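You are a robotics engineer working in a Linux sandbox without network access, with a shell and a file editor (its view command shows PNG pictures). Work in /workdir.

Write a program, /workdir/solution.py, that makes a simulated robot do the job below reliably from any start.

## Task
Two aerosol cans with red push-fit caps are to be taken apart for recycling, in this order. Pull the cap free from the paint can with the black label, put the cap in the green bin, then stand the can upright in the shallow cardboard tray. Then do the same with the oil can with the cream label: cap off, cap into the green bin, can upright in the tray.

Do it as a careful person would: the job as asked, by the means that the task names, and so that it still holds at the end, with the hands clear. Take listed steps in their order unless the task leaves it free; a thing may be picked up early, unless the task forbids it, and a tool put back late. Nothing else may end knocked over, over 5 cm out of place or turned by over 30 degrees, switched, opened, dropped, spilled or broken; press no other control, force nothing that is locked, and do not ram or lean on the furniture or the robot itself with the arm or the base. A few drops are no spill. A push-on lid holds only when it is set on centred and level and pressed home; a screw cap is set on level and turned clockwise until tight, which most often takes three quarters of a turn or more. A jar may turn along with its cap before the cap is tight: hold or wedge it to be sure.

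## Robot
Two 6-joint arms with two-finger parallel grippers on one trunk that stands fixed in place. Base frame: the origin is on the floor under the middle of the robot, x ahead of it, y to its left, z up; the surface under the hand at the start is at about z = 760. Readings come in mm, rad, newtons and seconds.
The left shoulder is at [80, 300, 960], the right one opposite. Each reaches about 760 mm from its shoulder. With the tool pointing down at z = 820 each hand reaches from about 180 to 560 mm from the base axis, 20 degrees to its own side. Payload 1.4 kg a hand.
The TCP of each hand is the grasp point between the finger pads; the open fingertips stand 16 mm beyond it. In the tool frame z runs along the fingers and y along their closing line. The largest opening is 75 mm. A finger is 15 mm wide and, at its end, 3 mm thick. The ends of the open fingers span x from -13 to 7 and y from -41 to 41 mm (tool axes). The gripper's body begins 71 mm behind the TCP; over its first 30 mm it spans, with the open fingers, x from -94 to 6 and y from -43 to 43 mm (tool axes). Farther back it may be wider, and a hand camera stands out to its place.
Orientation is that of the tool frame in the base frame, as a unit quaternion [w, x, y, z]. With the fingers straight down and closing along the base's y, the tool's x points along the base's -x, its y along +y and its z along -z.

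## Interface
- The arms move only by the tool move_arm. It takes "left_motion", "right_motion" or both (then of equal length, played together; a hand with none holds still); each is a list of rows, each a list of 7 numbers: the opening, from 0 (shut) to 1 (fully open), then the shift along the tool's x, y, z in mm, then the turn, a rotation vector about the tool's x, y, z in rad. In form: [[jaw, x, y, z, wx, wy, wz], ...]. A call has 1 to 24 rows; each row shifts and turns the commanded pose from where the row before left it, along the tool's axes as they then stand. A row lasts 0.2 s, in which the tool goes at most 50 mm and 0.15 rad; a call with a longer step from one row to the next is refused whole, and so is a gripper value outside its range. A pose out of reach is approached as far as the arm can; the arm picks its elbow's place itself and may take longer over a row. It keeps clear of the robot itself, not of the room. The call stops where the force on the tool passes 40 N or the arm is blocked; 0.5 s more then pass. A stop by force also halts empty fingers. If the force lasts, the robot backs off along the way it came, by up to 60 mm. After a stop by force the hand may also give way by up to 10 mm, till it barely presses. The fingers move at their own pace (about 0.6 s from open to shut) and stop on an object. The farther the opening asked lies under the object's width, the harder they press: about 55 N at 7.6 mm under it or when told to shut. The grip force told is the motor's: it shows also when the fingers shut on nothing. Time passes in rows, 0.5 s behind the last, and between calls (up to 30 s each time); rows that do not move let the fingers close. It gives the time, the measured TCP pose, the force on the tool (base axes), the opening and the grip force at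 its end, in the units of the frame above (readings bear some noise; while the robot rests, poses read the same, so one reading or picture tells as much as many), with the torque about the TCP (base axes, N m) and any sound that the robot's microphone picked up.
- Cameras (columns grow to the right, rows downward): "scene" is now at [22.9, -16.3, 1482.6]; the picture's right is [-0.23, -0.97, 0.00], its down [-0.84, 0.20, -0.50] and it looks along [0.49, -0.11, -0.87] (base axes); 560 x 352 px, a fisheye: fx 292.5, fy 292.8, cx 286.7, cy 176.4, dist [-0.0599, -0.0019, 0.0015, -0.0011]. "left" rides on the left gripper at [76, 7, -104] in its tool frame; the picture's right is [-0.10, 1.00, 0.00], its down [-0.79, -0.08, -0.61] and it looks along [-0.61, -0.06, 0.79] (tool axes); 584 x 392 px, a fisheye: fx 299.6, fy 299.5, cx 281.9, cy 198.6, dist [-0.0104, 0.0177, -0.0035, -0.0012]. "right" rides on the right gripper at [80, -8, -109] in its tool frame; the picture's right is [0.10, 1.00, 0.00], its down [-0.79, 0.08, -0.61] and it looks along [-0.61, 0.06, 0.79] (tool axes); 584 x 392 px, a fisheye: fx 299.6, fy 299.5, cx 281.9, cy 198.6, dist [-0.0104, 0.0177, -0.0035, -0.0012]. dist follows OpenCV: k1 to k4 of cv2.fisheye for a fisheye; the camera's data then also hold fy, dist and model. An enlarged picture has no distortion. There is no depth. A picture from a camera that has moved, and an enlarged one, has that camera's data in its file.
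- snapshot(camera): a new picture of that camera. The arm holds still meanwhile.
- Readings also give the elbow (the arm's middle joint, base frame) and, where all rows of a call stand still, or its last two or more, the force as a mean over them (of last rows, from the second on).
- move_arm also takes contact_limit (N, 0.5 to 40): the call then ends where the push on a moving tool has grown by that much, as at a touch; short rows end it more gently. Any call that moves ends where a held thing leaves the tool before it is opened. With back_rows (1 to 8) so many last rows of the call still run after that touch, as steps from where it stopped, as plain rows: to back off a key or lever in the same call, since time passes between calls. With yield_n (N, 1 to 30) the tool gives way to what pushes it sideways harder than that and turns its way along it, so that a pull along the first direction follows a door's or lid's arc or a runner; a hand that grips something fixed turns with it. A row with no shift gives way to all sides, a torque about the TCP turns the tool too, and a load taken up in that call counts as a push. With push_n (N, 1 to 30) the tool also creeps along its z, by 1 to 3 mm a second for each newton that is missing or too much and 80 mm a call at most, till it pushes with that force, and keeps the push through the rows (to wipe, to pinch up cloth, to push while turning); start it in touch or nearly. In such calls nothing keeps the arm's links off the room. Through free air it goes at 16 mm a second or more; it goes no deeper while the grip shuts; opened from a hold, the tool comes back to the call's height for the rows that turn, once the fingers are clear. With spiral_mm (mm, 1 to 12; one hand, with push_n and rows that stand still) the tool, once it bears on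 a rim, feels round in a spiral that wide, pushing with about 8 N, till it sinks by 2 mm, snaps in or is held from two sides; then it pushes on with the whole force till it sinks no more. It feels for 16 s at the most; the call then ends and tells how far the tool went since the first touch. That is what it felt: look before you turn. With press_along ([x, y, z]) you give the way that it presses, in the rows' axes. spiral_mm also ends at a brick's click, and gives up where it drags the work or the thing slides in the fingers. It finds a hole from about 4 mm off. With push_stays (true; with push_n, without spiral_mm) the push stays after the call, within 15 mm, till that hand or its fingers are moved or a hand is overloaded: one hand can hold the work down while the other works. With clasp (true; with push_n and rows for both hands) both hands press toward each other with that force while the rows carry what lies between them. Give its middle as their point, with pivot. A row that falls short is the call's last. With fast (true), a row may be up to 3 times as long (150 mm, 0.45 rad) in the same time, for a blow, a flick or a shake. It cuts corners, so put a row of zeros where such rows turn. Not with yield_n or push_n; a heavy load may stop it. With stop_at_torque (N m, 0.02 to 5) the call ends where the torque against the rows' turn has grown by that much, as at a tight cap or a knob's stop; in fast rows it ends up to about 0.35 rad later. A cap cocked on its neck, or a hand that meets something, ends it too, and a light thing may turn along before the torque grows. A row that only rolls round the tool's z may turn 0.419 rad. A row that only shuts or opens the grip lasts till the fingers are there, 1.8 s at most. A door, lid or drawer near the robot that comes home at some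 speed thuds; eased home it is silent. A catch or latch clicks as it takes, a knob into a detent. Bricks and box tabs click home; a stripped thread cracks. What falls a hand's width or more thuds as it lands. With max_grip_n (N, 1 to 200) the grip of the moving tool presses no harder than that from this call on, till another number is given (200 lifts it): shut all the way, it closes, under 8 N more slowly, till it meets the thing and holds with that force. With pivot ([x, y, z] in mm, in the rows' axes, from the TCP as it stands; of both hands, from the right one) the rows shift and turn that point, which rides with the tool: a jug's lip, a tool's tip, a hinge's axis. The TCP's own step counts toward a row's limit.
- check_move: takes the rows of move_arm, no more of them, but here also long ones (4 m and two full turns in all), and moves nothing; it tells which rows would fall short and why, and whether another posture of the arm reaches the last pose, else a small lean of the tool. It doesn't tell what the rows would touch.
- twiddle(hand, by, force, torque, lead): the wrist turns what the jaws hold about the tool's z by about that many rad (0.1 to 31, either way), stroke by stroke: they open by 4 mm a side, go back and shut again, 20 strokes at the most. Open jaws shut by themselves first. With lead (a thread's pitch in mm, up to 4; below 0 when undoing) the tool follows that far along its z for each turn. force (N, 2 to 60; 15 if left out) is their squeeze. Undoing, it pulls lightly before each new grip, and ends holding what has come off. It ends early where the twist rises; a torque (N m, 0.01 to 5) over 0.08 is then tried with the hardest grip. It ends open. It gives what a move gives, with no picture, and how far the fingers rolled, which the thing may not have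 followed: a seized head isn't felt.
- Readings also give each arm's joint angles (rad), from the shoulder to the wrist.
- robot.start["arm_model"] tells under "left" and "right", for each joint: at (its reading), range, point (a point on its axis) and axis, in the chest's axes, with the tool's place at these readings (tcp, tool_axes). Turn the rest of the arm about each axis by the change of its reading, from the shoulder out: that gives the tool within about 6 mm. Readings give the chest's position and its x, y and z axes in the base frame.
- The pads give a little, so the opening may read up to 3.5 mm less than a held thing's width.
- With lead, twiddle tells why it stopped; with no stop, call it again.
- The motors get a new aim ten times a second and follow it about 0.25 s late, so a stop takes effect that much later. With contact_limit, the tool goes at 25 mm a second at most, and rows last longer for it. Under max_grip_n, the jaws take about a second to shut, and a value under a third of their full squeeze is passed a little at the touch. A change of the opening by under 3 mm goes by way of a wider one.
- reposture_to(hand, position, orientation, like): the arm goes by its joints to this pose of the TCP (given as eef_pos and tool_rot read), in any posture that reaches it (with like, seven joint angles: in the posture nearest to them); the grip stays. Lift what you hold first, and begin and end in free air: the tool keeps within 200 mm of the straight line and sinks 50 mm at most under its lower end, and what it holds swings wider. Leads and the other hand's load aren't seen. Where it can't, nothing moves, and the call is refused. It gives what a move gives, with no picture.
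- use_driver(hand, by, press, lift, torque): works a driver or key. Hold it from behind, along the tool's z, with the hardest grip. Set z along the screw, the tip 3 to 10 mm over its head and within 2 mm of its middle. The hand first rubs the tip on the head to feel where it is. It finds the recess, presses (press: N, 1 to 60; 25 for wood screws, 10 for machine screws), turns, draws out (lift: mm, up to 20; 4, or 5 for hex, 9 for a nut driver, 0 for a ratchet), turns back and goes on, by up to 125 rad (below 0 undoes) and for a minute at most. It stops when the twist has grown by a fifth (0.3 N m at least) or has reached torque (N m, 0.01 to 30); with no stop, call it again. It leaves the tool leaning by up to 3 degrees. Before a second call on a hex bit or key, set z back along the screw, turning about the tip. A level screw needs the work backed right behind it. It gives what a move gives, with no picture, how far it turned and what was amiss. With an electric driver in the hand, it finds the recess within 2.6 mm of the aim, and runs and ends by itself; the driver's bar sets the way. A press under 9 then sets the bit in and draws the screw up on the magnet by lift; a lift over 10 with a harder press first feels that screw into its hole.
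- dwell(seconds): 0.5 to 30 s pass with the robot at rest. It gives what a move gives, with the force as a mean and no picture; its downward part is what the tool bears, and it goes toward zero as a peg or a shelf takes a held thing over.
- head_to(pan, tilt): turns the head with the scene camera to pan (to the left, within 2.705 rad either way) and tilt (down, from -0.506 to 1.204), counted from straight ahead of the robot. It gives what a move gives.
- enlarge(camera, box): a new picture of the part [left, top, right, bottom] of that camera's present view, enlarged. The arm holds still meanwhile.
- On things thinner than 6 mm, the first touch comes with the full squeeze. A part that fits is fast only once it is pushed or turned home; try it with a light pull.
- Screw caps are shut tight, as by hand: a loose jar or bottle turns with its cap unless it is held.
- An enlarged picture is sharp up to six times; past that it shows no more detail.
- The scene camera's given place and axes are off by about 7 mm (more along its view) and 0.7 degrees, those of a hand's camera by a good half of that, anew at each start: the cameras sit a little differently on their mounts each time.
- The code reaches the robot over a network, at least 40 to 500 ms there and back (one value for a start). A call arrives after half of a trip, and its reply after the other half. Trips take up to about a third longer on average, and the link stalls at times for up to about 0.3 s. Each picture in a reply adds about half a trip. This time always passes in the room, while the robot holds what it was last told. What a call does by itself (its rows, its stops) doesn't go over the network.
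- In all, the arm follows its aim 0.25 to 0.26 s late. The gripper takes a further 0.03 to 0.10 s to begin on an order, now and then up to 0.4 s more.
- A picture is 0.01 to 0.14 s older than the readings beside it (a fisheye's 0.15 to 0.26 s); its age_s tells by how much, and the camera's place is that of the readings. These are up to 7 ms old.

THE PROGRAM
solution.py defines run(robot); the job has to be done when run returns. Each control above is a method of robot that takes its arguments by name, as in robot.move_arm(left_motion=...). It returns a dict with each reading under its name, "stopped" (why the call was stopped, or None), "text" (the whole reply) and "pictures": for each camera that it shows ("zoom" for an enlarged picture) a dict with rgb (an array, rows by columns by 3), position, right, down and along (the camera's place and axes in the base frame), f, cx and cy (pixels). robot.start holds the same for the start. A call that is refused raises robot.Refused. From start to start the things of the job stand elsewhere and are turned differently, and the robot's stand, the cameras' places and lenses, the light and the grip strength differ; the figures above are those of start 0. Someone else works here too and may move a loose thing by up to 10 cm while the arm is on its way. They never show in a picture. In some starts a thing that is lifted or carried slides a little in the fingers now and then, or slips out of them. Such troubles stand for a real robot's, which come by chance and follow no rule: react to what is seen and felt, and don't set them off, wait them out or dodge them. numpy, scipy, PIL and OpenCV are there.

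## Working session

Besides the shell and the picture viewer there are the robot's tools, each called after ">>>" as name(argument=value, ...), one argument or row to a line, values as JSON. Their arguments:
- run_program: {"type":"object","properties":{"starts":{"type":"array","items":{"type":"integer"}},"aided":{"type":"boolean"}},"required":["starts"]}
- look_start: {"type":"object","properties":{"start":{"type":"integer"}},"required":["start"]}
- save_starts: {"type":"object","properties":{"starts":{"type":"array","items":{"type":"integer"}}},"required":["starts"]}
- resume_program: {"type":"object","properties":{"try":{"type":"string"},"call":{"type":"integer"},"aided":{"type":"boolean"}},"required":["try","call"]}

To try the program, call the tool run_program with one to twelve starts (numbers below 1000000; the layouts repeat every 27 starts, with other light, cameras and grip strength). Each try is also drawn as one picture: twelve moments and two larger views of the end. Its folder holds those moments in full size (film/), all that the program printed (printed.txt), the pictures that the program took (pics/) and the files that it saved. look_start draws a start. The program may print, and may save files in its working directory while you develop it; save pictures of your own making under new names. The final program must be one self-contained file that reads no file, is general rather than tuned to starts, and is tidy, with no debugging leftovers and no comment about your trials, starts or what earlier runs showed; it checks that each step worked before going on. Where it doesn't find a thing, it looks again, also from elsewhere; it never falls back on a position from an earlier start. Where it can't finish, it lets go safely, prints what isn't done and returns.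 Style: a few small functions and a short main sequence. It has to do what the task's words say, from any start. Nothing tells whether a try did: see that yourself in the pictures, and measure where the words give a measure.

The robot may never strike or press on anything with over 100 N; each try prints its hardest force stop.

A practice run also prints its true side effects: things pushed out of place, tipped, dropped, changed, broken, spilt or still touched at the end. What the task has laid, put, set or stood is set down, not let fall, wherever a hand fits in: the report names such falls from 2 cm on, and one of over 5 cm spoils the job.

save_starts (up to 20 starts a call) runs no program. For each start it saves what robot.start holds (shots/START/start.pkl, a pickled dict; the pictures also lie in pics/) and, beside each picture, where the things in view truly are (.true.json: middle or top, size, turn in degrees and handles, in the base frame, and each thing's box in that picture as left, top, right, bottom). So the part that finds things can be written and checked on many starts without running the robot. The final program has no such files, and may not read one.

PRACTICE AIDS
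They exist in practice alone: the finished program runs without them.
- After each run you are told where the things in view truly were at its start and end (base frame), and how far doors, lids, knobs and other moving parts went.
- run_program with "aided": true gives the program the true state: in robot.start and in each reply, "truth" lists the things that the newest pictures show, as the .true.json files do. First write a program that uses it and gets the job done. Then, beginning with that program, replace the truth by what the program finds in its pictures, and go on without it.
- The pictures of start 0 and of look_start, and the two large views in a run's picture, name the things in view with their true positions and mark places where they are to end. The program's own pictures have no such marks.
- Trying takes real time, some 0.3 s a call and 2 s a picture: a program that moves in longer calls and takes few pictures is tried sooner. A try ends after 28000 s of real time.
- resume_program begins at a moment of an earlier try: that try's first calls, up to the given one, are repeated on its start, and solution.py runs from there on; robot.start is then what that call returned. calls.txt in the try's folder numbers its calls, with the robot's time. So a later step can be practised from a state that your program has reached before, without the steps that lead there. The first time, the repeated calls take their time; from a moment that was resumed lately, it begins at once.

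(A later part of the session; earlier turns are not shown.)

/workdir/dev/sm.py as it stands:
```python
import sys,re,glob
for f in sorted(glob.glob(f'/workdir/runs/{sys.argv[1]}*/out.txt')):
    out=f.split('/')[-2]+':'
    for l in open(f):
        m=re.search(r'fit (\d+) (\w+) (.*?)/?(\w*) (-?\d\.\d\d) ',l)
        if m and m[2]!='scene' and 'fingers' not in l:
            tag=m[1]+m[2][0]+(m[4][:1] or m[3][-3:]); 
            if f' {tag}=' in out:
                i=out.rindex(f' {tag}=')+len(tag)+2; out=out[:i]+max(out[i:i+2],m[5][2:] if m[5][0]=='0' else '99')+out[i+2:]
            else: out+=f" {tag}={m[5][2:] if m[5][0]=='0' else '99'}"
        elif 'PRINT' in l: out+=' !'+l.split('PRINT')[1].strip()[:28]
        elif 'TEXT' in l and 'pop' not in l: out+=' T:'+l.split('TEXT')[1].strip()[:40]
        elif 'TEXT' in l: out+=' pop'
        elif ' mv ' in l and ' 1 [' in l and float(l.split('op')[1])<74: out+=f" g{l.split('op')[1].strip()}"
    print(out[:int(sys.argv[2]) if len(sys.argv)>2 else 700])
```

>>> run_program(
  starts=[541,542,546,554,556,564,562,563,565,566,560,558],
  aided=true,
)

```text
start 541: the program ran to its end; ended at 654 s after 252 calls; force stops 0; side effects: none; picture: runs/026_start541/film.png
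truly, at the start (base frame, mm): spray can middle [233.0, -194.0, 849.0], turned -91.0 degrees; lid middle [233.0, -194.0, 933.0], turned -91.0 degrees; bin green top [412.0, -82.0, 764.0], turned 122.0 degrees; small cardboard tray middle [664.0, -359.0, 796.0], turned 67.0 degrees; penetrating oil can middle [663.0, 193.0, 841.0], turned -82.0 degrees; lid middle [663.0, 193.0, 913.0], turned -82.0 degrees; parts bin middle [412.0, -82.0, 822.0], turned 122.0 degrees
truly, at the end (base frame, mm): spray can middle [718.0, -493.0, 853.0], turned -174.0 degrees; lid middle [478.0, -79.0, 790.0], turned -19.0 degrees; small cardboard tray middle [664.0, -359.0, 796.0], turned 67.0 degrees; penetrating oil can middle [582.0, -419.0, 845.0], turned -168.0 degrees; lid middle [370.0, -69.0, 787.0], turned -134.0 degrees
the oil can is not where it was
the oil can slipped out of the right hand
Both caps are in the bin and both cans stand in the tray.

start 542: the program ran to its end; ended at 510 s after 206 calls; force stops 0; side effects: none; picture: runs/026_start542/film.png
truly, at the start (base frame, mm): spray can middle [477.0, -221.0, 849.0], turned -6.0 degrees; lid middle [477.0, -221.0, 933.0], turned -6.0 degrees; bin green top [445.0, -50.0, 764.0], turned 0.0 degrees; small cardboard tray middle [819.0, -144.0, 796.0], turned -47.0 degrees; penetrating oil can middle [581.0, 230.0, 841.0], turned 51.0 degrees; lid middle [581.0, 230.0, 913.0], turned 51.0 degrees; parts bin middle [445.0, -50.0, 822.0], turned 0.0 degrees
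truly, at the end (base frame, mm): spray can middle [681.0, -139.0, 853.0], turned 10.0 degrees; lid middle [445.0, -4.0, 797.0], turned -105.0 degrees; bin green top [445.0, -50.0, 764.0], turned 0.0 degrees; small cardboard tray middle [819.0, -144.0, 796.0], turned -47.0 degrees; penetrating oil can middle [741.0, -251.0, 845.0], turned 58.0 degrees; lid middle [410.0, -94.0, 787.0], turned 55.0 degrees
Both caps are in the bin and both cans stand in the tray.

start 546: the program ran to its end; ended at 496 s after 217 calls; force stops 0; side effects: none; picture: runs/026_start546/film.png
truly, at the start (base frame, mm): spray can middle [481.0, -251.0, 849.0], turned 77.0 degrees; lid middle [481.0, -251.0, 933.0], turned 77.0 degrees; bin green top [463.0, -54.0, 764.0], turned 167.0 degrees; small cardboard tray middle [797.0, -221.0, 796.0], turned 98.0 degrees; penetrating oil can middle [589.0, 256.0, 841.0], turned 14.0 degrees; lid middle [589.0, 256.0, 913.0], turned 14.0 degrees; parts bin middle [463.0, -54.0, 822.0], turned 167.0 degrees
truly, at the end (base frame, mm): spray can middle [702.0, -339.0, 853.0], turned 55.0 degrees; lid middle [446.0, 19.0, 790.0], turned 36.0 degrees; bin green top [465.0, -52.0, 764.0], turned 167.0 degrees; small cardboard tray middle [797.0, -221.0, 796.0], turned 98.0 degrees; penetrating oil can middle [685.0, -220.0, 845.0], turned -69.0 degrees; lid middle [425.0, -80.0, 787.0], turned 30.0 degrees
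Both caps are in the bin and both cans stand in the tray.

start 554: the program ran to its end; ended at 483 s after 207 calls; force stops 0; side effects: none; picture: runs/026_start554/film.png
truly, at the start (base frame, mm): spray can middle [344.0, -201.0, 849.0], turned 155.0 degrees; lid middle [344.0, -201.0, 933.0], turned 155.0 degrees; bin green top [477.0, 78.0, 764.0], turned 123.0 degrees; small cardboard tray middle [749.0, -292.0, 796.0], turned 141.0 degrees; penetrating oil can middle [612.0, 214.0, 841.0], turned -71.0 degrees; lid middle [612.0, 214.0, 913.0], turned -71.0 degrees; parts bin middle [477.0, 78.0, 822.0], turned 123.0 degrees
truly, at the end (base frame, mm): spray can middle [675.0, -344.0, 853.0], turned 98.0 degrees; lid middle [526.0, 134.0, 797.0], turned -103.0 degrees; small cardboard tray middle [749.0, -292.0, 796.0], turned 141.0 degrees; penetrating oil can middle [677.0, -225.0, 845.0], turned 157.0 degrees; lid middle [444.0, 98.0, 787.0], turned -119.0 degrees
Both caps are in the bin and both cans stand in the tray.

start 556: the program ran to its end; ended at 489 s after 210 calls; force stops 0; side effects: none; picture: runs/026_start556/film.png
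truly, at the start (base frame, mm): spray can middle [337.0, -168.0, 849.0], turned 146.0 degrees; lid middle [337.0, -168.0, 933.0], turned 146.0 degrees; bin green top [533.0, 41.0, 764.0], turned 125.0 degrees; small cardboard tray middle [771.0, -204.0, 796.0], turned -139.0 degrees; penetrating oil can middle [779.0, 334.0, 841.0], turned 131.0 degrees; lid middle [779.0, 334.0, 913.0], turned 131.0 degrees; parts bin middle [533.0, 41.0, 822.0], turned 125.0 degrees
truly, at the end (base frame, mm): spray can middle [676.0, -249.0, 853.0], turned 148.0 degrees; lid middle [573.0, 117.0, 790.0], turned 65.0 degrees; small cardboard tray middle [772.0, -204.0, 796.0], turned -139.0 degrees; penetrating oil can middle [601.0, -186.0, 845.0], turned -31.0 degrees; lid middle [489.0, 56.0, 787.0], turned 72.0 degrees
Both caps are in the bin and both cans stand in the tray.

start 564: the program ran to its end; ended at 419 s after 181 calls; force stops 0; side effects: none; picture: runs/026_start564/film.png
truly, at the start (base frame, mm): spray can middle [399.0, -431.0, 849.0], turned -40.0 degrees; lid middle [399.0, -431.0, 933.0], turned -40.0 degrees; bin green top [478.0, -121.0, 764.0], turned 16.0 degrees; small cardboard tray middle [828.0, -173.0, 796.0], turned 170.0 degrees; penetrating oil can middle [550.0, 201.0, 841.0], turned -56.0 degrees; lid middle [550.0, 201.0, 913.0], turned -56.0 degrees; parts bin middle [478.0, -121.0, 822.0], turned 16.0 degrees
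truly, at the end (base frame, mm): spray can middle [693.0, -270.0, 853.0], turned 3.0 degrees; lid middle [511.0, -187.0, 796.0], turned 116.0 degrees; small cardboard tray middle [828.0, -173.0, 796.0], turned 170.0 degrees; penetrating oil can middle [716.0, -15.0, 845.0], turned -28.0 degrees; lid middle [445.0, -116.0, 802.0], turned -43.0 degrees
Both caps are in the bin and both cans stand in the tray.

start 562: the program ran to its end; ended at 466 s after 194 calls; force stops 0; side effects: none; picture: runs/026_start562/film.png
truly, at the start (base frame, mm): spray can middle [464.0, -359.0, 849.0], turned 155.0 degrees; lid middle [464.0, -359.0, 933.0], turned 155.0 degrees; bin green top [430.0, 33.0, 764.0], turned 6.0 degrees; small cardboard tray middle [784.0, -26.0, 796.0], turned 72.0 degrees; penetrating oil can middle [506.0, 281.0, 841.0], turned 166.0 degrees; lid middle [506.0, 281.0, 913.0], turned 166.0 degrees; parts bin middle [430.0, 33.0, 822.0], turned 6.0 degrees
truly, at the end (base frame, mm): spray can middle [686.0, -150.0, 853.0], turned 140.0 degrees; lid middle [388.0, 92.0, 790.0], turned 179.0 degrees; bin green top [430.0, 33.0, 764.0], turned 6.0 degrees; small cardboard tray middle [784.0, -26.0, 796.0], turned 72.0 degrees; penetrating oil can middle [696.0, 118.0, 845.0], turned 149.0 degrees; lid middle [407.0, 7.0, 787.0], turned 166.0 degrees
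Both caps are in the bin and both cans stand in the tray.

start 563: the program ran to its end; ended at 487 s after 192 calls; force stops 0; side effects: none; picture: runs/026_start563/film.png
truly, at the start (base frame, mm): spray can middle [495.0, -218.0, 849.0], turned -154.0 degrees; lid middle [495.0, -218.0, 933.0], turned -154.0 degrees; bin green top [411.0, 52.0, 764.0], turned 14.0 degrees; small cardboard tray middle [794.0, 37.0, 796.0], turned 107.0 degrees; penetrating oil can middle [470.0, 238.0, 841.0], turned -105.0 degrees; lid middle [470.0, 238.0, 913.0], turned -105.0 degrees; parts bin middle [411.0, 52.0, 822.0], turned 14.0 degrees
truly, at the end (base frame, mm): spray can middle [696.0, -126.0, 853.0], turned -179.0 degrees; lid middle [365.0, 115.0, 790.0], turned 177.0 degrees; bin green top [413.0, 55.0, 764.0], turned 14.0 degrees; small cardboard tray middle [794.0, 37.0, 796.0], turned 107.0 degrees; penetrating oil can middle [687.0, 142.0, 845.0], turned -135.0 degrees; lid middle [392.0, 15.0, 801.0], turned -101.0 degrees
Both caps are in the bin and both cans stand in the tray.

start 565: the program ran to its end; ended at 439 s after 185 calls; force stops 0; side effects: none; picture: runs/026_start565/film.png
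truly, at the start (base frame, mm): spray can middle [480.0, -367.0, 849.0], turned -45.0 degrees; lid middle [480.0, -367.0, 933.0], turned -45.0 degrees; small cardboard tray middle [787.0, -52.0, 796.0], turned -24.0 degrees; penetrating oil can middle [556.0, 281.0, 841.0], turned 95.0 degrees; lid middle [556.0, 281.0, 913.0], turned 95.0 degrees; parts bin middle [443.0, -50.0, 822.0], turned 0.0 degrees
truly, at the end (base frame, mm): spray can middle [649.0, -104.0, 853.0], turned -1.0 degrees; lid middle [453.0, 3.0, 796.0], turned -105.0 degrees; bin green top [444.0, -48.0, 764.0], turned 0.0 degrees; small cardboard tray middle [787.0, -52.0, 796.0], turned -25.0 degrees; penetrating oil can middle [721.0, 116.0, 845.0], turned 129.0 degrees; lid middle [410.0, -79.0, 787.0], turned 99.0 degrees
Both caps are in the bin and both cans stand in the tray.

start 566: the program ran to its end; ended at 434 s after 187 calls; force stops 0; side effects: none; picture: runs/026_start566/film.png
truly, at the start (base frame, mm): spray can middle [445.0, -393.0, 849.0], turned -79.0 degrees; lid middle [445.0, -393.0, 933.0], turned -79.0 degrees; bin green top [355.0, -142.0, 764.0], turned 13.0 degrees; small cardboard tray middle [761.0, -6.0, 796.0], turned 78.0 degrees; penetrating oil can middle [367.0, 209.0, 841.0], turned 20.0 degrees; lid middle [367.0, 209.0, 913.0], turned 20.0 degrees; parts bin middle [355.0, -142.0, 822.0], turned 13.0 degrees
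truly, at the end (base frame, mm): spray can middle [636.0, -95.0, 853.0], turned -54.0 degrees; lid middle [341.0, -207.0, 790.0], turned -19.0 degrees; bin green top [355.0, -142.0, 764.0], turned 14.0 degrees; small cardboard tray middle [761.0, -6.0, 796.0], turned 78.0 degrees; penetrating oil can middle [667.0, 129.0, 845.0], turned 23.0 degrees; lid middle [312.0, -113.0, 787.0], turned 32.0 degrees
Both caps are in the bin and both cans stand in the tray.

start 560: the program ran to its end; ended at 459 s after 200 calls; force stops 0; side effects: none; picture: runs/026_start560/film.png
truly, at the start (base frame, mm): spray can middle [359.0, -81.0, 849.0], turned -94.0 degrees; lid middle [359.0, -81.0, 933.0], turned -94.0 degrees; bin green top [450.0, 97.0, 764.0], turned 0.0 degrees; small cardboard tray middle [777.0, 27.0, 796.0], turned -164.0 degrees; penetrating oil can middle [466.0, 378.0, 841.0], turned -65.0 degrees; lid middle [466.0, 378.0, 913.0], turned -65.0 degrees; parts bin middle [450.0, 97.0, 822.0], turned 0.0 degrees
truly, at the end (base frame, mm): spray can middle [685.0, -119.0, 853.0], turned -139.0 degrees; lid middle [417.0, 170.0, 790.0], turned -151.0 degrees; small cardboard tray middle [777.0, 27.0, 796.0], turned -164.0 degrees; penetrating oil can middle [701.0, 129.0, 845.0], turned -122.0 degrees; lid middle [416.0, 64.0, 787.0], turned -85.0 degrees
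the oil can slipped out of the left hand
Both caps are in the bin and both cans stand in the tray.

start 558: the program ran to its end; ended at 434 s after 185 calls; force stops 0; side effects: none; picture: runs/026_start558/film.png
truly, at the start (base frame, mm): spray can middle [437.0, -199.0, 849.0], turned -3.0 degrees; lid middle [437.0, -199.0, 933.0], turned -3.0 degrees; bin green top [450.0, -11.0, 764.0], turned 0.0 degrees; small cardboard tray middle [740.0, -11.0, 796.0], turned -90.0 degrees; penetrating oil can middle [435.0, 201.0, 841.0], turned -151.0 degrees; lid middle [435.0, 201.0, 913.0], turned -151.0 degrees; parts bin middle [450.0, -11.0, 822.0], turned 0.0 degrees
truly, at the end (base frame, mm): spray can middle [634.0, -115.0, 853.0], turned -31.0 degrees; lid middle [415.0, 50.0, 790.0], turned -19.0 degrees; bin green top [451.0, -11.0, 764.0], turned 0.0 degrees; small cardboard tray middle [740.0, -11.0, 796.0], turned -90.0 degrees; penetrating oil can middle [671.0, 107.0, 845.0], turned -167.0 degrees; lid middle [414.0, -57.0, 787.0], turned -120.0 degrees
Both caps are in the bin and both cans stand in the tray.
```

```bash
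cd /workdir/dev && python sm.py 026 900 | head -120
```

```text
026_start541: 1zc=68 2zc=76 3rc=88 4rc=96 g64.5 5lc=53 6lc=58 g64.8 pop 7rbin=90 9rb=46 10rb=47 g63.6 13zb=53 14zc=75 15lc=81 16lc=64 17lc=65 g63.6 18rc=51 19rc=51 g63.6 pop 20lbin=99 22lb=37 23lb=40 24lb=39 g64.5 25rb=44 26rb=26 !the oil can is not where it  28zb=54 29zb=57 30rb=43 31rb=40 g64.2 T:['stopped in row 11 (right hand): the he !the oil can slipped out of t 33zb=53 34zb=55 35rb=42 36rb=46 37rb=39 g63.9 40zb=43 41zb=60 !Both caps are in the bin and
026_start542: 1zc=77 2zc=84 3rc=74 4rc=71 g63.6 5lc=59 6lc=58 g64.4 pop 7rbin=90 9rb=56 10rb=65 g63.6 13zb=54 14zc=84 15lc=92 16lc=80 g63.6 17rc=49 18rc=43 g64.0 pop 19lbin=99 21lb=37 22lb=40 g64.8 23rb=53 24rb=44 25rb=48 g63.8 28zb=54 29zb=54 !Both caps are in the bin and
026_start546: 1zc=70 2zc=84 3rc=85 4rc=71 g64.0 5lc=55 6lc=46 g64.3 pop 7rbin=98 9rb=62 10rb=59 g63.7 13zb=59 14zc=85 15lc=93 16lc=75 g64.0 17rc=51 18rc=43 19rc=50 g64.0 pop 20lbin=85 22lb=34 23lb=31 g64.3 24rb=42 25rb=44 26rb=48 g64.0 29zb=58 30zb=51 !Both caps are in the bin and
026_start554: 1zc=60 2zc=71 3rc=66 4rc=66 g64.0 5lc=57 6lc=51 g64.4 pop 7rbin=69 9rb=56 10rb=61 g64.8 13zb=51 14zc=71 15lc=99 16lc=81 g64.0 17rc=53 18rc=58 g64.4 pop 19lbin=95 21lb=42 22lb=45 g64.8 23rb=65 24rb=53 g64.8 27zb=49 28zb=54 !Both caps are in the bin and
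026_start556: 1zc=65 2zc=71 3rc=73 4rc=70 g63.7 5lc=51 6lc=52 g64.3 pop 7rbin=69 9rb=60 10rb=57 g64.3 13zb=61 14zc=71 15lc=89 16lc=67 g64.0 T:['left hand out of reach, approached as  17rc=54 18rc=55 g64.6 pop 19lbin=99 21lb=48 22lb=47 g64.6 23rb=59 24rb=47 g64.6 27zb=46 28zb=47 !Both caps are in the bin and
026_start558: 1zc=78 2zc=81 3rc=79 4rc=74 g64.4 5lc=57 6lc=55 g64.8 pop 7rbin=94 9rb=67 10rb=57 g64.2 13zb=64 14zc=81 15lc=91 16lc=79 g64.0 17rc=49 18rc=46 g63.8 pop 19lbin=98 21lb=48 22lb=41 g63.6 25zb=65 26zb=60 !Both caps are in the bin and
026_start560: 1zc=69 2zc=85 3rc=84 4rc=68 g64.2 5lc=60 6lc=57 g64.2 pop 7rbin=99 9rb=51 10rb=40 g64.5 13zb=61 14zc=85 15lc=79 16lc=83 g63.8 T:['stopped in row 10 (left hand): the hel !the oil can slipped out of t 18zb=61 19zc=85 20lc=90 21lc=74 g63.8 22rc=48 23rc=52 g63.8 pop 24lbin=99 26lb=36 27lb=35 g64.2 30zb=61 31zb=55 !Both caps are in the bin and
026_start562: 1zc=64 2zc=81 3rc=85 4rc=75 g63.8 5lc=59 6lc=58 7lc=59 g64.5 pop 8rbin=96 10rb=54 11rb=46 12rb=45 g62.5 15zb=54 16zc=80 17lc=87 18lc=84 g63.8 19rc=54 20rc=54 g63.8 pop 21lbin=99 23lb=34 24lb=40 g64.0 27zb=54 28zb=45 !Both caps are in the bin and
026_start563: 1zc=72 2zc=85 3rc=77 4rc=64 g64.1 5lc=61 6lc=51 g64.8 pop 7rbin=91 9rb=50 10rb=45 g62.9 13zb=59 14zc=85 15lc=79 16lc=63 g63.6 17rc=56 18rc=56 g64.6 pop 19lbin=99 21lb=38 22lb=46 23lb=46 g64.3 26zb=59 27zb=47 !Both caps are in the bin and
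026_start564: 1zc=83 2zc=83 3rc=89 4rc=81 g63.6 5lc=66 6lc=60 g64.3 pop 7rbin=99 9rb=55 10rb=56 g64.1 13zb=63 14zc=83 15lc=79 16lc=82 g63.6 17rc=48 18rc=54 g64.9 pop 19lbin=86 21lb=34 22lb=37 g64.3 25zb=64 26zb=57 !Both caps are in the bin and
026_start565: 1zc=77 2zc=77 3rc=82 4rc=74 g63.6 5lc=60 6lc=59 g64.8 pop 7rbin=99 9rb=56 10rb=56 g64.0 13zb=57 14zc=78 15lc=92 16lc=86 g63.6 17rc=57 18rc=49 g64.8 pop 19lbin=99 21lb=34 22lb=32 g64.8 25zb=57 26zb=52 !Both caps are in the bin and
026_start566: 1zc=73 2zc=75 3rc=93 4rc=79 g64.4 5lc=52 6lc=52 g64.8 pop 7rbin=99 9rb=61 10rb=59 g64.4 13zb=54 14zc=74 15lc=82 16lc=70 17lc=73 g64.0 18rc=60 19rc=54 g64.0 pop 20lbin=89 22lb=33 23lb=45 g64.0 26zb=55 27zb=55 !Both caps are in the bin and
```

```bash
cd /workdir/dev && wc -l p*.py && cat p1_head.py p2*.py
```

```text
  103 p1_head.py
  212 p2_vision.py
  228 p3_world.py
  185 p4_plan.py
  184 p5_robot.py
  195 p6_see.py
  286 p7_steps.py
 1393 total
"""Pulls the caps off two aerosol cans, bins the caps and stands the cans in the tray.

One hand lifts a can by its cap, the other grips its foot, and they pull apart. The first hand
sets the cap down in the bin, takes the can back and stands it in the tray. What a hand can't
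bring to its place goes to the other one by way of the table. After any trouble the robot looks
at the scene anew and carries on from what it finds.

Lengths are in mm and angles in rad, in the base frame. A pose is a 4 x 4 matrix, and most
functions also take whole stacks of poses. The pose of a can, cap or box has its origin in the
middle of the foot and its z along the axis.
"""
from dataclasses import dataclass, replace
from functools import partial

import cv2
import numpy as np
from scipy.spatial import ConvexHull
from scipy.spatial.transform import Rotation, Slerp

TABLE = 760.0
RADIUS = 33.0
CAN_WEIGHT, PULL = 4.0, 6.0
rng = np.random.default_rng(0)


class Trouble(Exception):
    """A step did not work out; the scene has to be looked at anew."""


# ---------------------------------------------------------------- poses

def vec(x, y, z):
    return np.stack(np.broadcast_arrays(x, y, z), -1).astype(float)


def shift(x=0.0, y=0.0, z=0.0):
    offset = vec(x, y, z)
    pose = np.tile(np.eye(4), offset.shape[:-1] + (1, 1))
    pose[..., :3, 3] = offset
    return pose


def turn(axis, angle):
    i, j = {"x": (1, 2), "y": (2, 0), "z": (0, 1)}[axis]
    pose = np.tile(np.eye(4), np.shape(angle) + (1, 1))
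    pose[..., i, i] = pose[..., j, j] = np.cos(angle)
    pose[..., j, i] = np.sin(angle)
    pose[..., i, j] = -np.sin(angle)
    return pose


def make_pose(position, axes):
    pose = shift(*np.moveaxis(position, -1, 0))
    pose[..., :3, :3] = axes
    return pose


def tip(point, about_x, about_y):
    """A tilt about a point."""
    return shift(*point) @ turn("x", about_x) @ turn("y", about_y) @ shift(*-point)


def aim(heading, pitch):
    """A tool that points toward a heading and down by a pitch, its jaws level."""
    return turn("z", heading) @ turn("y", np.pi / 2 + pitch)


def carry(pose, points):
    """Points (n, 3) given in a frame, or in each of a stack of frames, in the base frame."""
    return points @ np.swapaxes(pose[..., :3, :3], -1, -2) + pose[..., None, :3, 3]


def inverse(pose):
    return np.linalg.inv(pose)


def norm(vectors):
    return np.sqrt((vectors * vectors).sum(-1))


def grid(*axes):
    """All combinations of the values, one flat array for each axis."""
    return [a.ravel() for a in np.meshgrid(*axes, indexing="ij")]


def best_index(values):
    return np.unravel_index(np.argmax(values), values.shape)


def search(merit, seeds, spread, rounds=5, brood=400):
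    """Improves on rows of numbers in ever finer steps; returns the best merit and its row."""
    trials = seeds
    for stage in np.linspace(0, 1, rounds):
        merits = np.concatenate([merit(part, stage) for part in np.array_split(trials, 1 + len(trials) // 1500)])
        elite = trials[np.argsort(-merits)[:int(brood * (0.12 - 0.1 * stage))]]
        first, second, third = elite[rng.integers(len(elite), size=(3, brood))]
        noise = rng.normal(size=first.shape) * rng.uniform(0.2, 1, (brood, 1)) * spread * 0.06 ** stage
        trials = np.vstack([elite, first + noise + (second - third) * rng.uniform(0, 0.7, (brood, 1))])
    return merits.max(), elite[0]


def scatter(middle, spread, count=1500):
    return rng.normal(middle, spread, (count, len(spread)))


# ---------------------------------------------------------------- pictures

NEUTRAL, PRIOR = 0.25, 0.005


def project(picture, points):
    """Pixel columns and rows at which points show."""
    axes = np.stack([picture["right"], picture["down"], picture["along"]], 1)
    x, y, z = np.moveaxis(((points - picture["position"]) @ axes).astype(np.float32), -1, 0)
    off = np.sqrt(x * x + y * y) + 1e-6
    angle = np.arctan2(off, z)
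    bent = np.minimum(angle, 1.3)
    scale = (angle * np.polyval([*picture["dist"][::-1], 1], bent * bent) if "dist" in picture else np.tan(bent)) / off
    return np.stack([picture["cx"] + picture["f"] * x * scale, picture["cy"] + picture["fy"] * y * scale], -1)


def on_level(picture, mask, level):
    """The points at a height that the pixels of a mask show, as far as they are near."""
    x = (columns - picture["cx"]) / picture["f"]
    y = (rows - picture["cy"]) / picture["fy"]
    angle = off = np.hypot(x, y) + 1e-9
    for _ in range(6):
        angle = off / np.polyval([*picture["dist"][::-1], 1], angle * angle)
    rays = vec(x * np.sin(angle) / off, y * np.sin(angle) / off, np.cos(angle))
    rays = rays @ np.stack([picture["right"], picture["down"], picture["along"]])
    rays = rays[rays[:, 2] < -0.2]
    points = picture["position"] + rays * (level - picture["position"][2]) / rays[:, 2:]
    return points[norm(points[:, :2]) < 1400]


def sample(image, pixels):
    """The image's values at rows of pixels; zero outside it."""
    return cv2.remap(image, pixels.astype(np.float32), None, cv2.INTER_LINEAR)


def tint(picture, colour):
    """How much each pixel has of a colour, from 0 to 1."""
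    rgb = cv2.GaussianBlur(picture["rgb"].astype(np.float32), (0, 0), 0.7)
    r, g, b = np.moveaxis(rgb, -1, 0)
    total = r + g + b + 30
    if colour == "red":
        level = (np.minimum(r - g, r - 2 * g + b) / total - 0.04) / 0.25
    elif colour == "green":
        level = ((g - np.maximum(r, b)) / total - 0.01) / 0.12
    elif colour == "brown":
        level = (np.minimum(r - g, 1.5 * (g - b)) / total - 0.02) / 0.05
    else:
        level = 1 - np.log(total / 60) / 2.5
    return np.clip(level, 0, 1)


def patches(picture, colour, least=20):
    """Masks of the patches of a colour, the largest first."""
    mask = (tint(picture, colour) > 0.5) & (picture["hidden"] == 0)
    _, labels, stats, _ = cv2.connectedComponentsWithStats(mask.astype(np.uint8))
    areas = stats[1:, cv2.CC_STAT_AREA]
    return [labels == 1 + i for i in np.argsort(-areas) if areas[i] >= least]


def hide(picture, points, rim=2):
    """Leaves the convex shape of these points out of all later searches in a picture."""
    hull = cv2.convexHull(np.round(project(picture, points)).astype(np.int32))
    cv2.fillConvexPoly(picture["hidden"], hull, 1)
    cv2.polylines(picture["hidden"], [hull], True, 1, 2 * rim)


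def edge_maps(picture, colour):
    """For each pixel: the direction of any edge, the directions in which a colour and darkness
    grow, and whether it is in view."""
    image = cv2.GaussianBlur(np.log(picture["rgb"].astype(np.float32) + 20), (0, 0), 0.8)
    gy, gx = np.gradient(2 * image - 1.4 * image.mean(-1, keepdims=True), axis=(0, 1))
    strength = np.sqrt((gx * gx + gy * gy).sum(-1))
    weight = (0.6 + np.minimum(strength, 0.4)) / (strength * strength + 0.04 ** 2)
    maps = np.dstack([(gx * gx - gy * gy).sum(-1) * weight, 2 * (gx * gy).sum(-1) * weight,
                      *np.gradient(5 * tint(picture, colour))[::-1], *np.gradient(7 * tint(picture, "dark"))[::-1]])
    return maps * (1 - picture["hidden"])[..., None]


def trace(picture, outline):
    """An outline in a picture: its pixels, the inward direction at each, and its weights."""
    points, tangents, weights = outline
    pixels = project(picture, points)
    along = project(picture, points + tangents) - pixels
    return pixels, along[..., ::-1] * np.float32([1, -1]) / (norm(along)[..., None] + 1e-9), weights


def agreement(maps, in_view, pixels, normals, weights):
    """How well traced outlines lie on edges. What is out of view counts as middling."""
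    x, y = normals[..., 0], normals[..., 1]
    plain, tinted = sample(maps[0], pixels), sample(maps[1], pixels)
    scores = (weights[..., 0] * (plain[..., 0] * (x * x - y * y) + plain[..., 1] * 2 * x * y)
              + weights[..., 1] * (tinted[..., 0] * x + tinted[..., 1] * y)
              + weights[..., 2] * (tinted[..., 2] * x + tinted[..., 3] * y))
    return (scores + NEUTRAL * abs(weights).sum(-1) * (1 - sample(in_view, pixels))).mean(-1)


def fit(picture, colour, outline, place, seeds, blur):
    """Searches for the numbers from which place makes the pose whose outline fits best. The best
    seeds climb on their own, from coarse to fine. Returns a score, the pose and the numbers."""
    maps, in_view = edge_maps(picture, colour), 1 - picture["hidden"]
    mean, spread, size = seeds.mean(0), seeds.std(0), seeds.shape[1]

    def traced(rows):
        return trace(picture, outline(picture["position"], place(*rows.reshape(-1, size).T)))

    trials = seeds[:, None]
    for stage in np.linspace(0, 1, 10):
        sigma, count = blur * (0.6 / blur) ** stage, int(64 / 16 ** stage)
        blurred = np.split(cv2.GaussianBlur(maps, (0, 0), sigma) * (np.hypot(sigma, 1.3) / 1.43).item(), [2], -1)
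        scores = agreement(blurred, in_view, *traced(trials)).reshape(trials.shape[:2])
        merits = scores - PRIOR * (((trials - mean) / spread) ** 2).sum(-1)
        best = np.argsort(-merits.max(1))[:count]
        rows, scores = trials[best, merits[best].argmax(1)], scores[best, merits[best].argmax(1)]
        # The next steps are shaped so that each moves the outline by about the blur.
        probes = rows[:, None] + np.eye(size + 1, size, -1) * spread / 100
        pixels, normals = (part.reshape(count, size + 1, -1, 2) for part in traced(probes)[:2])
        slopes = ((pixels[:, 1:] - pixels[:, :1]) * normals[:, :1]).sum(-1) * 100 / sigma
        shape = np.linalg.cholesky(inverse(slopes @ slopes.swapaxes(1, 2) * size / slopes.shape[2] + 4 * np.eye(size)))
        lengths = np.linspace(0, 1.5, int(200 / count ** 0.6))[:, None]
        trials = rows[:, None] + (lengths * rng.normal(size=(count, len(lengths), size))) @ shape.swapaxes(1, 2) * spread
    pixels, _, weights = traced(rows[0])
    weights, seen = abs(weights).sum(-1), sample(in_view, pixels)
    score = (scores[0] - NEUTRAL * (weights * (1 - seen)).mean()) / max((weights * seen).mean(), 0.4 * weights.mean())
    return score, place(*rows[:1].T)[0], rows[0]


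def best_fit(fits):
    return max(fits, key=lambda found: found[0])


# ---------------------------------------------------------------- outlines

FINGER_EDGE = np.array([[-43, 0, -43], [-23, 0, -11.7], [-6.2, 0, 11.7], [7, 0, 13.3],
                        [7, 2.4, 14], [7, 5, 0], [7, 7.1, -12.5], [7, 21.6, -47.2]])


def join(parts):
    """One outline from parts: points, tangents, and the weights there of any edge, of an edge
    with the colour inside, and of one that is darker inside."""
    weights = [np.stack([np.broadcast_to(weight, part[0].shape[:2]) for weight in (*part[2:], 0, 0)[:3]], -1)
               for part in parts]
    return (np.concatenate([part[0] for part in parts], 1),
            np.concatenate([np.broadcast_to(part[1], part[0].shape) for part in parts], 1),
            np.concatenate(weights, 1, dtype=np.float32))


def line(start, end, count, *weights):
    steps = (np.arange(count)[:, None] + 0.5) / count
    run = (end - start)[:, None]
    return start[:, None] + steps * run, run / norm(run)[..., None], *weights


def finger_outline(_eye, tools):
    """The open fingers, as their hand's camera sees them."""
    parts = []
    for side in (1, -1):
        corners = carry(tools, ((FINGER_EDGE + [0, 37.5, 0]) * [1, side, 1])[::side])
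        parts += [line(corners[:, i], corners[:, i + 1], count, 1.0, 0, -0.7)
                  for i, count in enumerate((12, 10, 6, 3, 6, 6, 12)[::side])]
    return join(parts)


def box_outline(eye, poses, size, front, green):
    """An open box, whose wall at +x is front high: its rim, its walls' lower edges, its corners."""
    corners = np.array([[1, -1, 1], [1, 1, 1], [-1, 1, 1], [-1, -1, 1]]) * size * [0.5, 0.5, 1]
    rim = carry(poses, corners - np.sign(corners) * [2, 2, 0])
    low = carry(poses, np.minimum(corners - np.sign(corners) * [2, 2, 0], [np.inf, np.inf, front]))
    foot = carry(poses, corners * [1, 1, 0] - np.sign(corners) * [3, 3, 0])
    outer = np.cross(np.roll(rim, -1, 1) - rim, eye - rim)[..., 2:] < 0
    parts = []
    for i, top in enumerate((low, rim, rim, rim)):
        j, near, side = (i + 1) % 4, outer[:, i], 1.0 * outer[:, i] - outer[:, i - 1]
        parts += [line(top[:, i], top[:, j], 16, 1.0, green * ~near),
                  line(foot[:, i], foot[:, j], 12, np.where(near | (not green), 0.7, 0), green * near),
                  line(rim[:, i], foot[:, i], 6, 0.3 + 0.5 * abs(side), green * side)]
    return join(parts)


def round_outline(eye, poses, sides, rings):
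    """A body of revolution. Sides are (radius, height, radius, height, points, red, dark); rings
    are (radius, height, kind, points, red, dark), of the kinds "top", "foot", "band" and "cup"."""
    axis, foot = poses[:, :3, 2], poses[:, :3, 3]
    above = ((eye - foot) * axis).sum(-1)
    front = eye - foot - above[:, None] * axis
    distance = norm(front) + 1e-6
    front, across = front / distance[:, None], np.cross(axis, front) / distance[:, None]
    graze = np.arccos(np.minimum(RADIUS / distance, 1))[:, None]

    def spoke(angle):
        return np.cos(angle)[..., None] * front[:, None] + np.sin(angle)[..., None] * across[:, None]

    def at(radius, height, angle):
        return (foot + height * axis)[:, None] + radius * spoke(angle)

    parts = []
    for r0, h0, r1, h1, count, *tints in sides:
        cosine = ((r0 - (above - h0) * (r0 - r1) / (h1 - h0)) / distance)[:, None]
        angle, weights = np.arccos(np.clip(cosine, -1, 1)), [weight * (abs(cosine) < 1) for weight in (1, *tints)]
        parts += [line(at(r0, h0, angle)[:, 0], at(r1, h1, angle)[:, 0], count, *weights),
                  line(at(r1, h1, -angle)[:, 0], at(r0, h0, -angle)[:, 0], count, *weights)]
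    for radius, height, kind, count, *tints in rings:
        higher = (above > height)[:, None]
        far = {"top": higher, "foot": ~higher}.get(kind, np.zeros_like(higher))
        span = np.pi if kind == "cup" else 0.9 * np.where(far, np.pi - graze, graze)
        angle = np.pi * far + span * np.linspace(-1, 1, count)
        sense = np.where(far != (kind == "top"), -1, 1)[..., None]
        parts.append((at(radius, height, angle), sense * spoke(angle + np.pi / 2),
                      1.0 * higher if kind == "cup" else 1.0, *tints))
    return join(parts)
```

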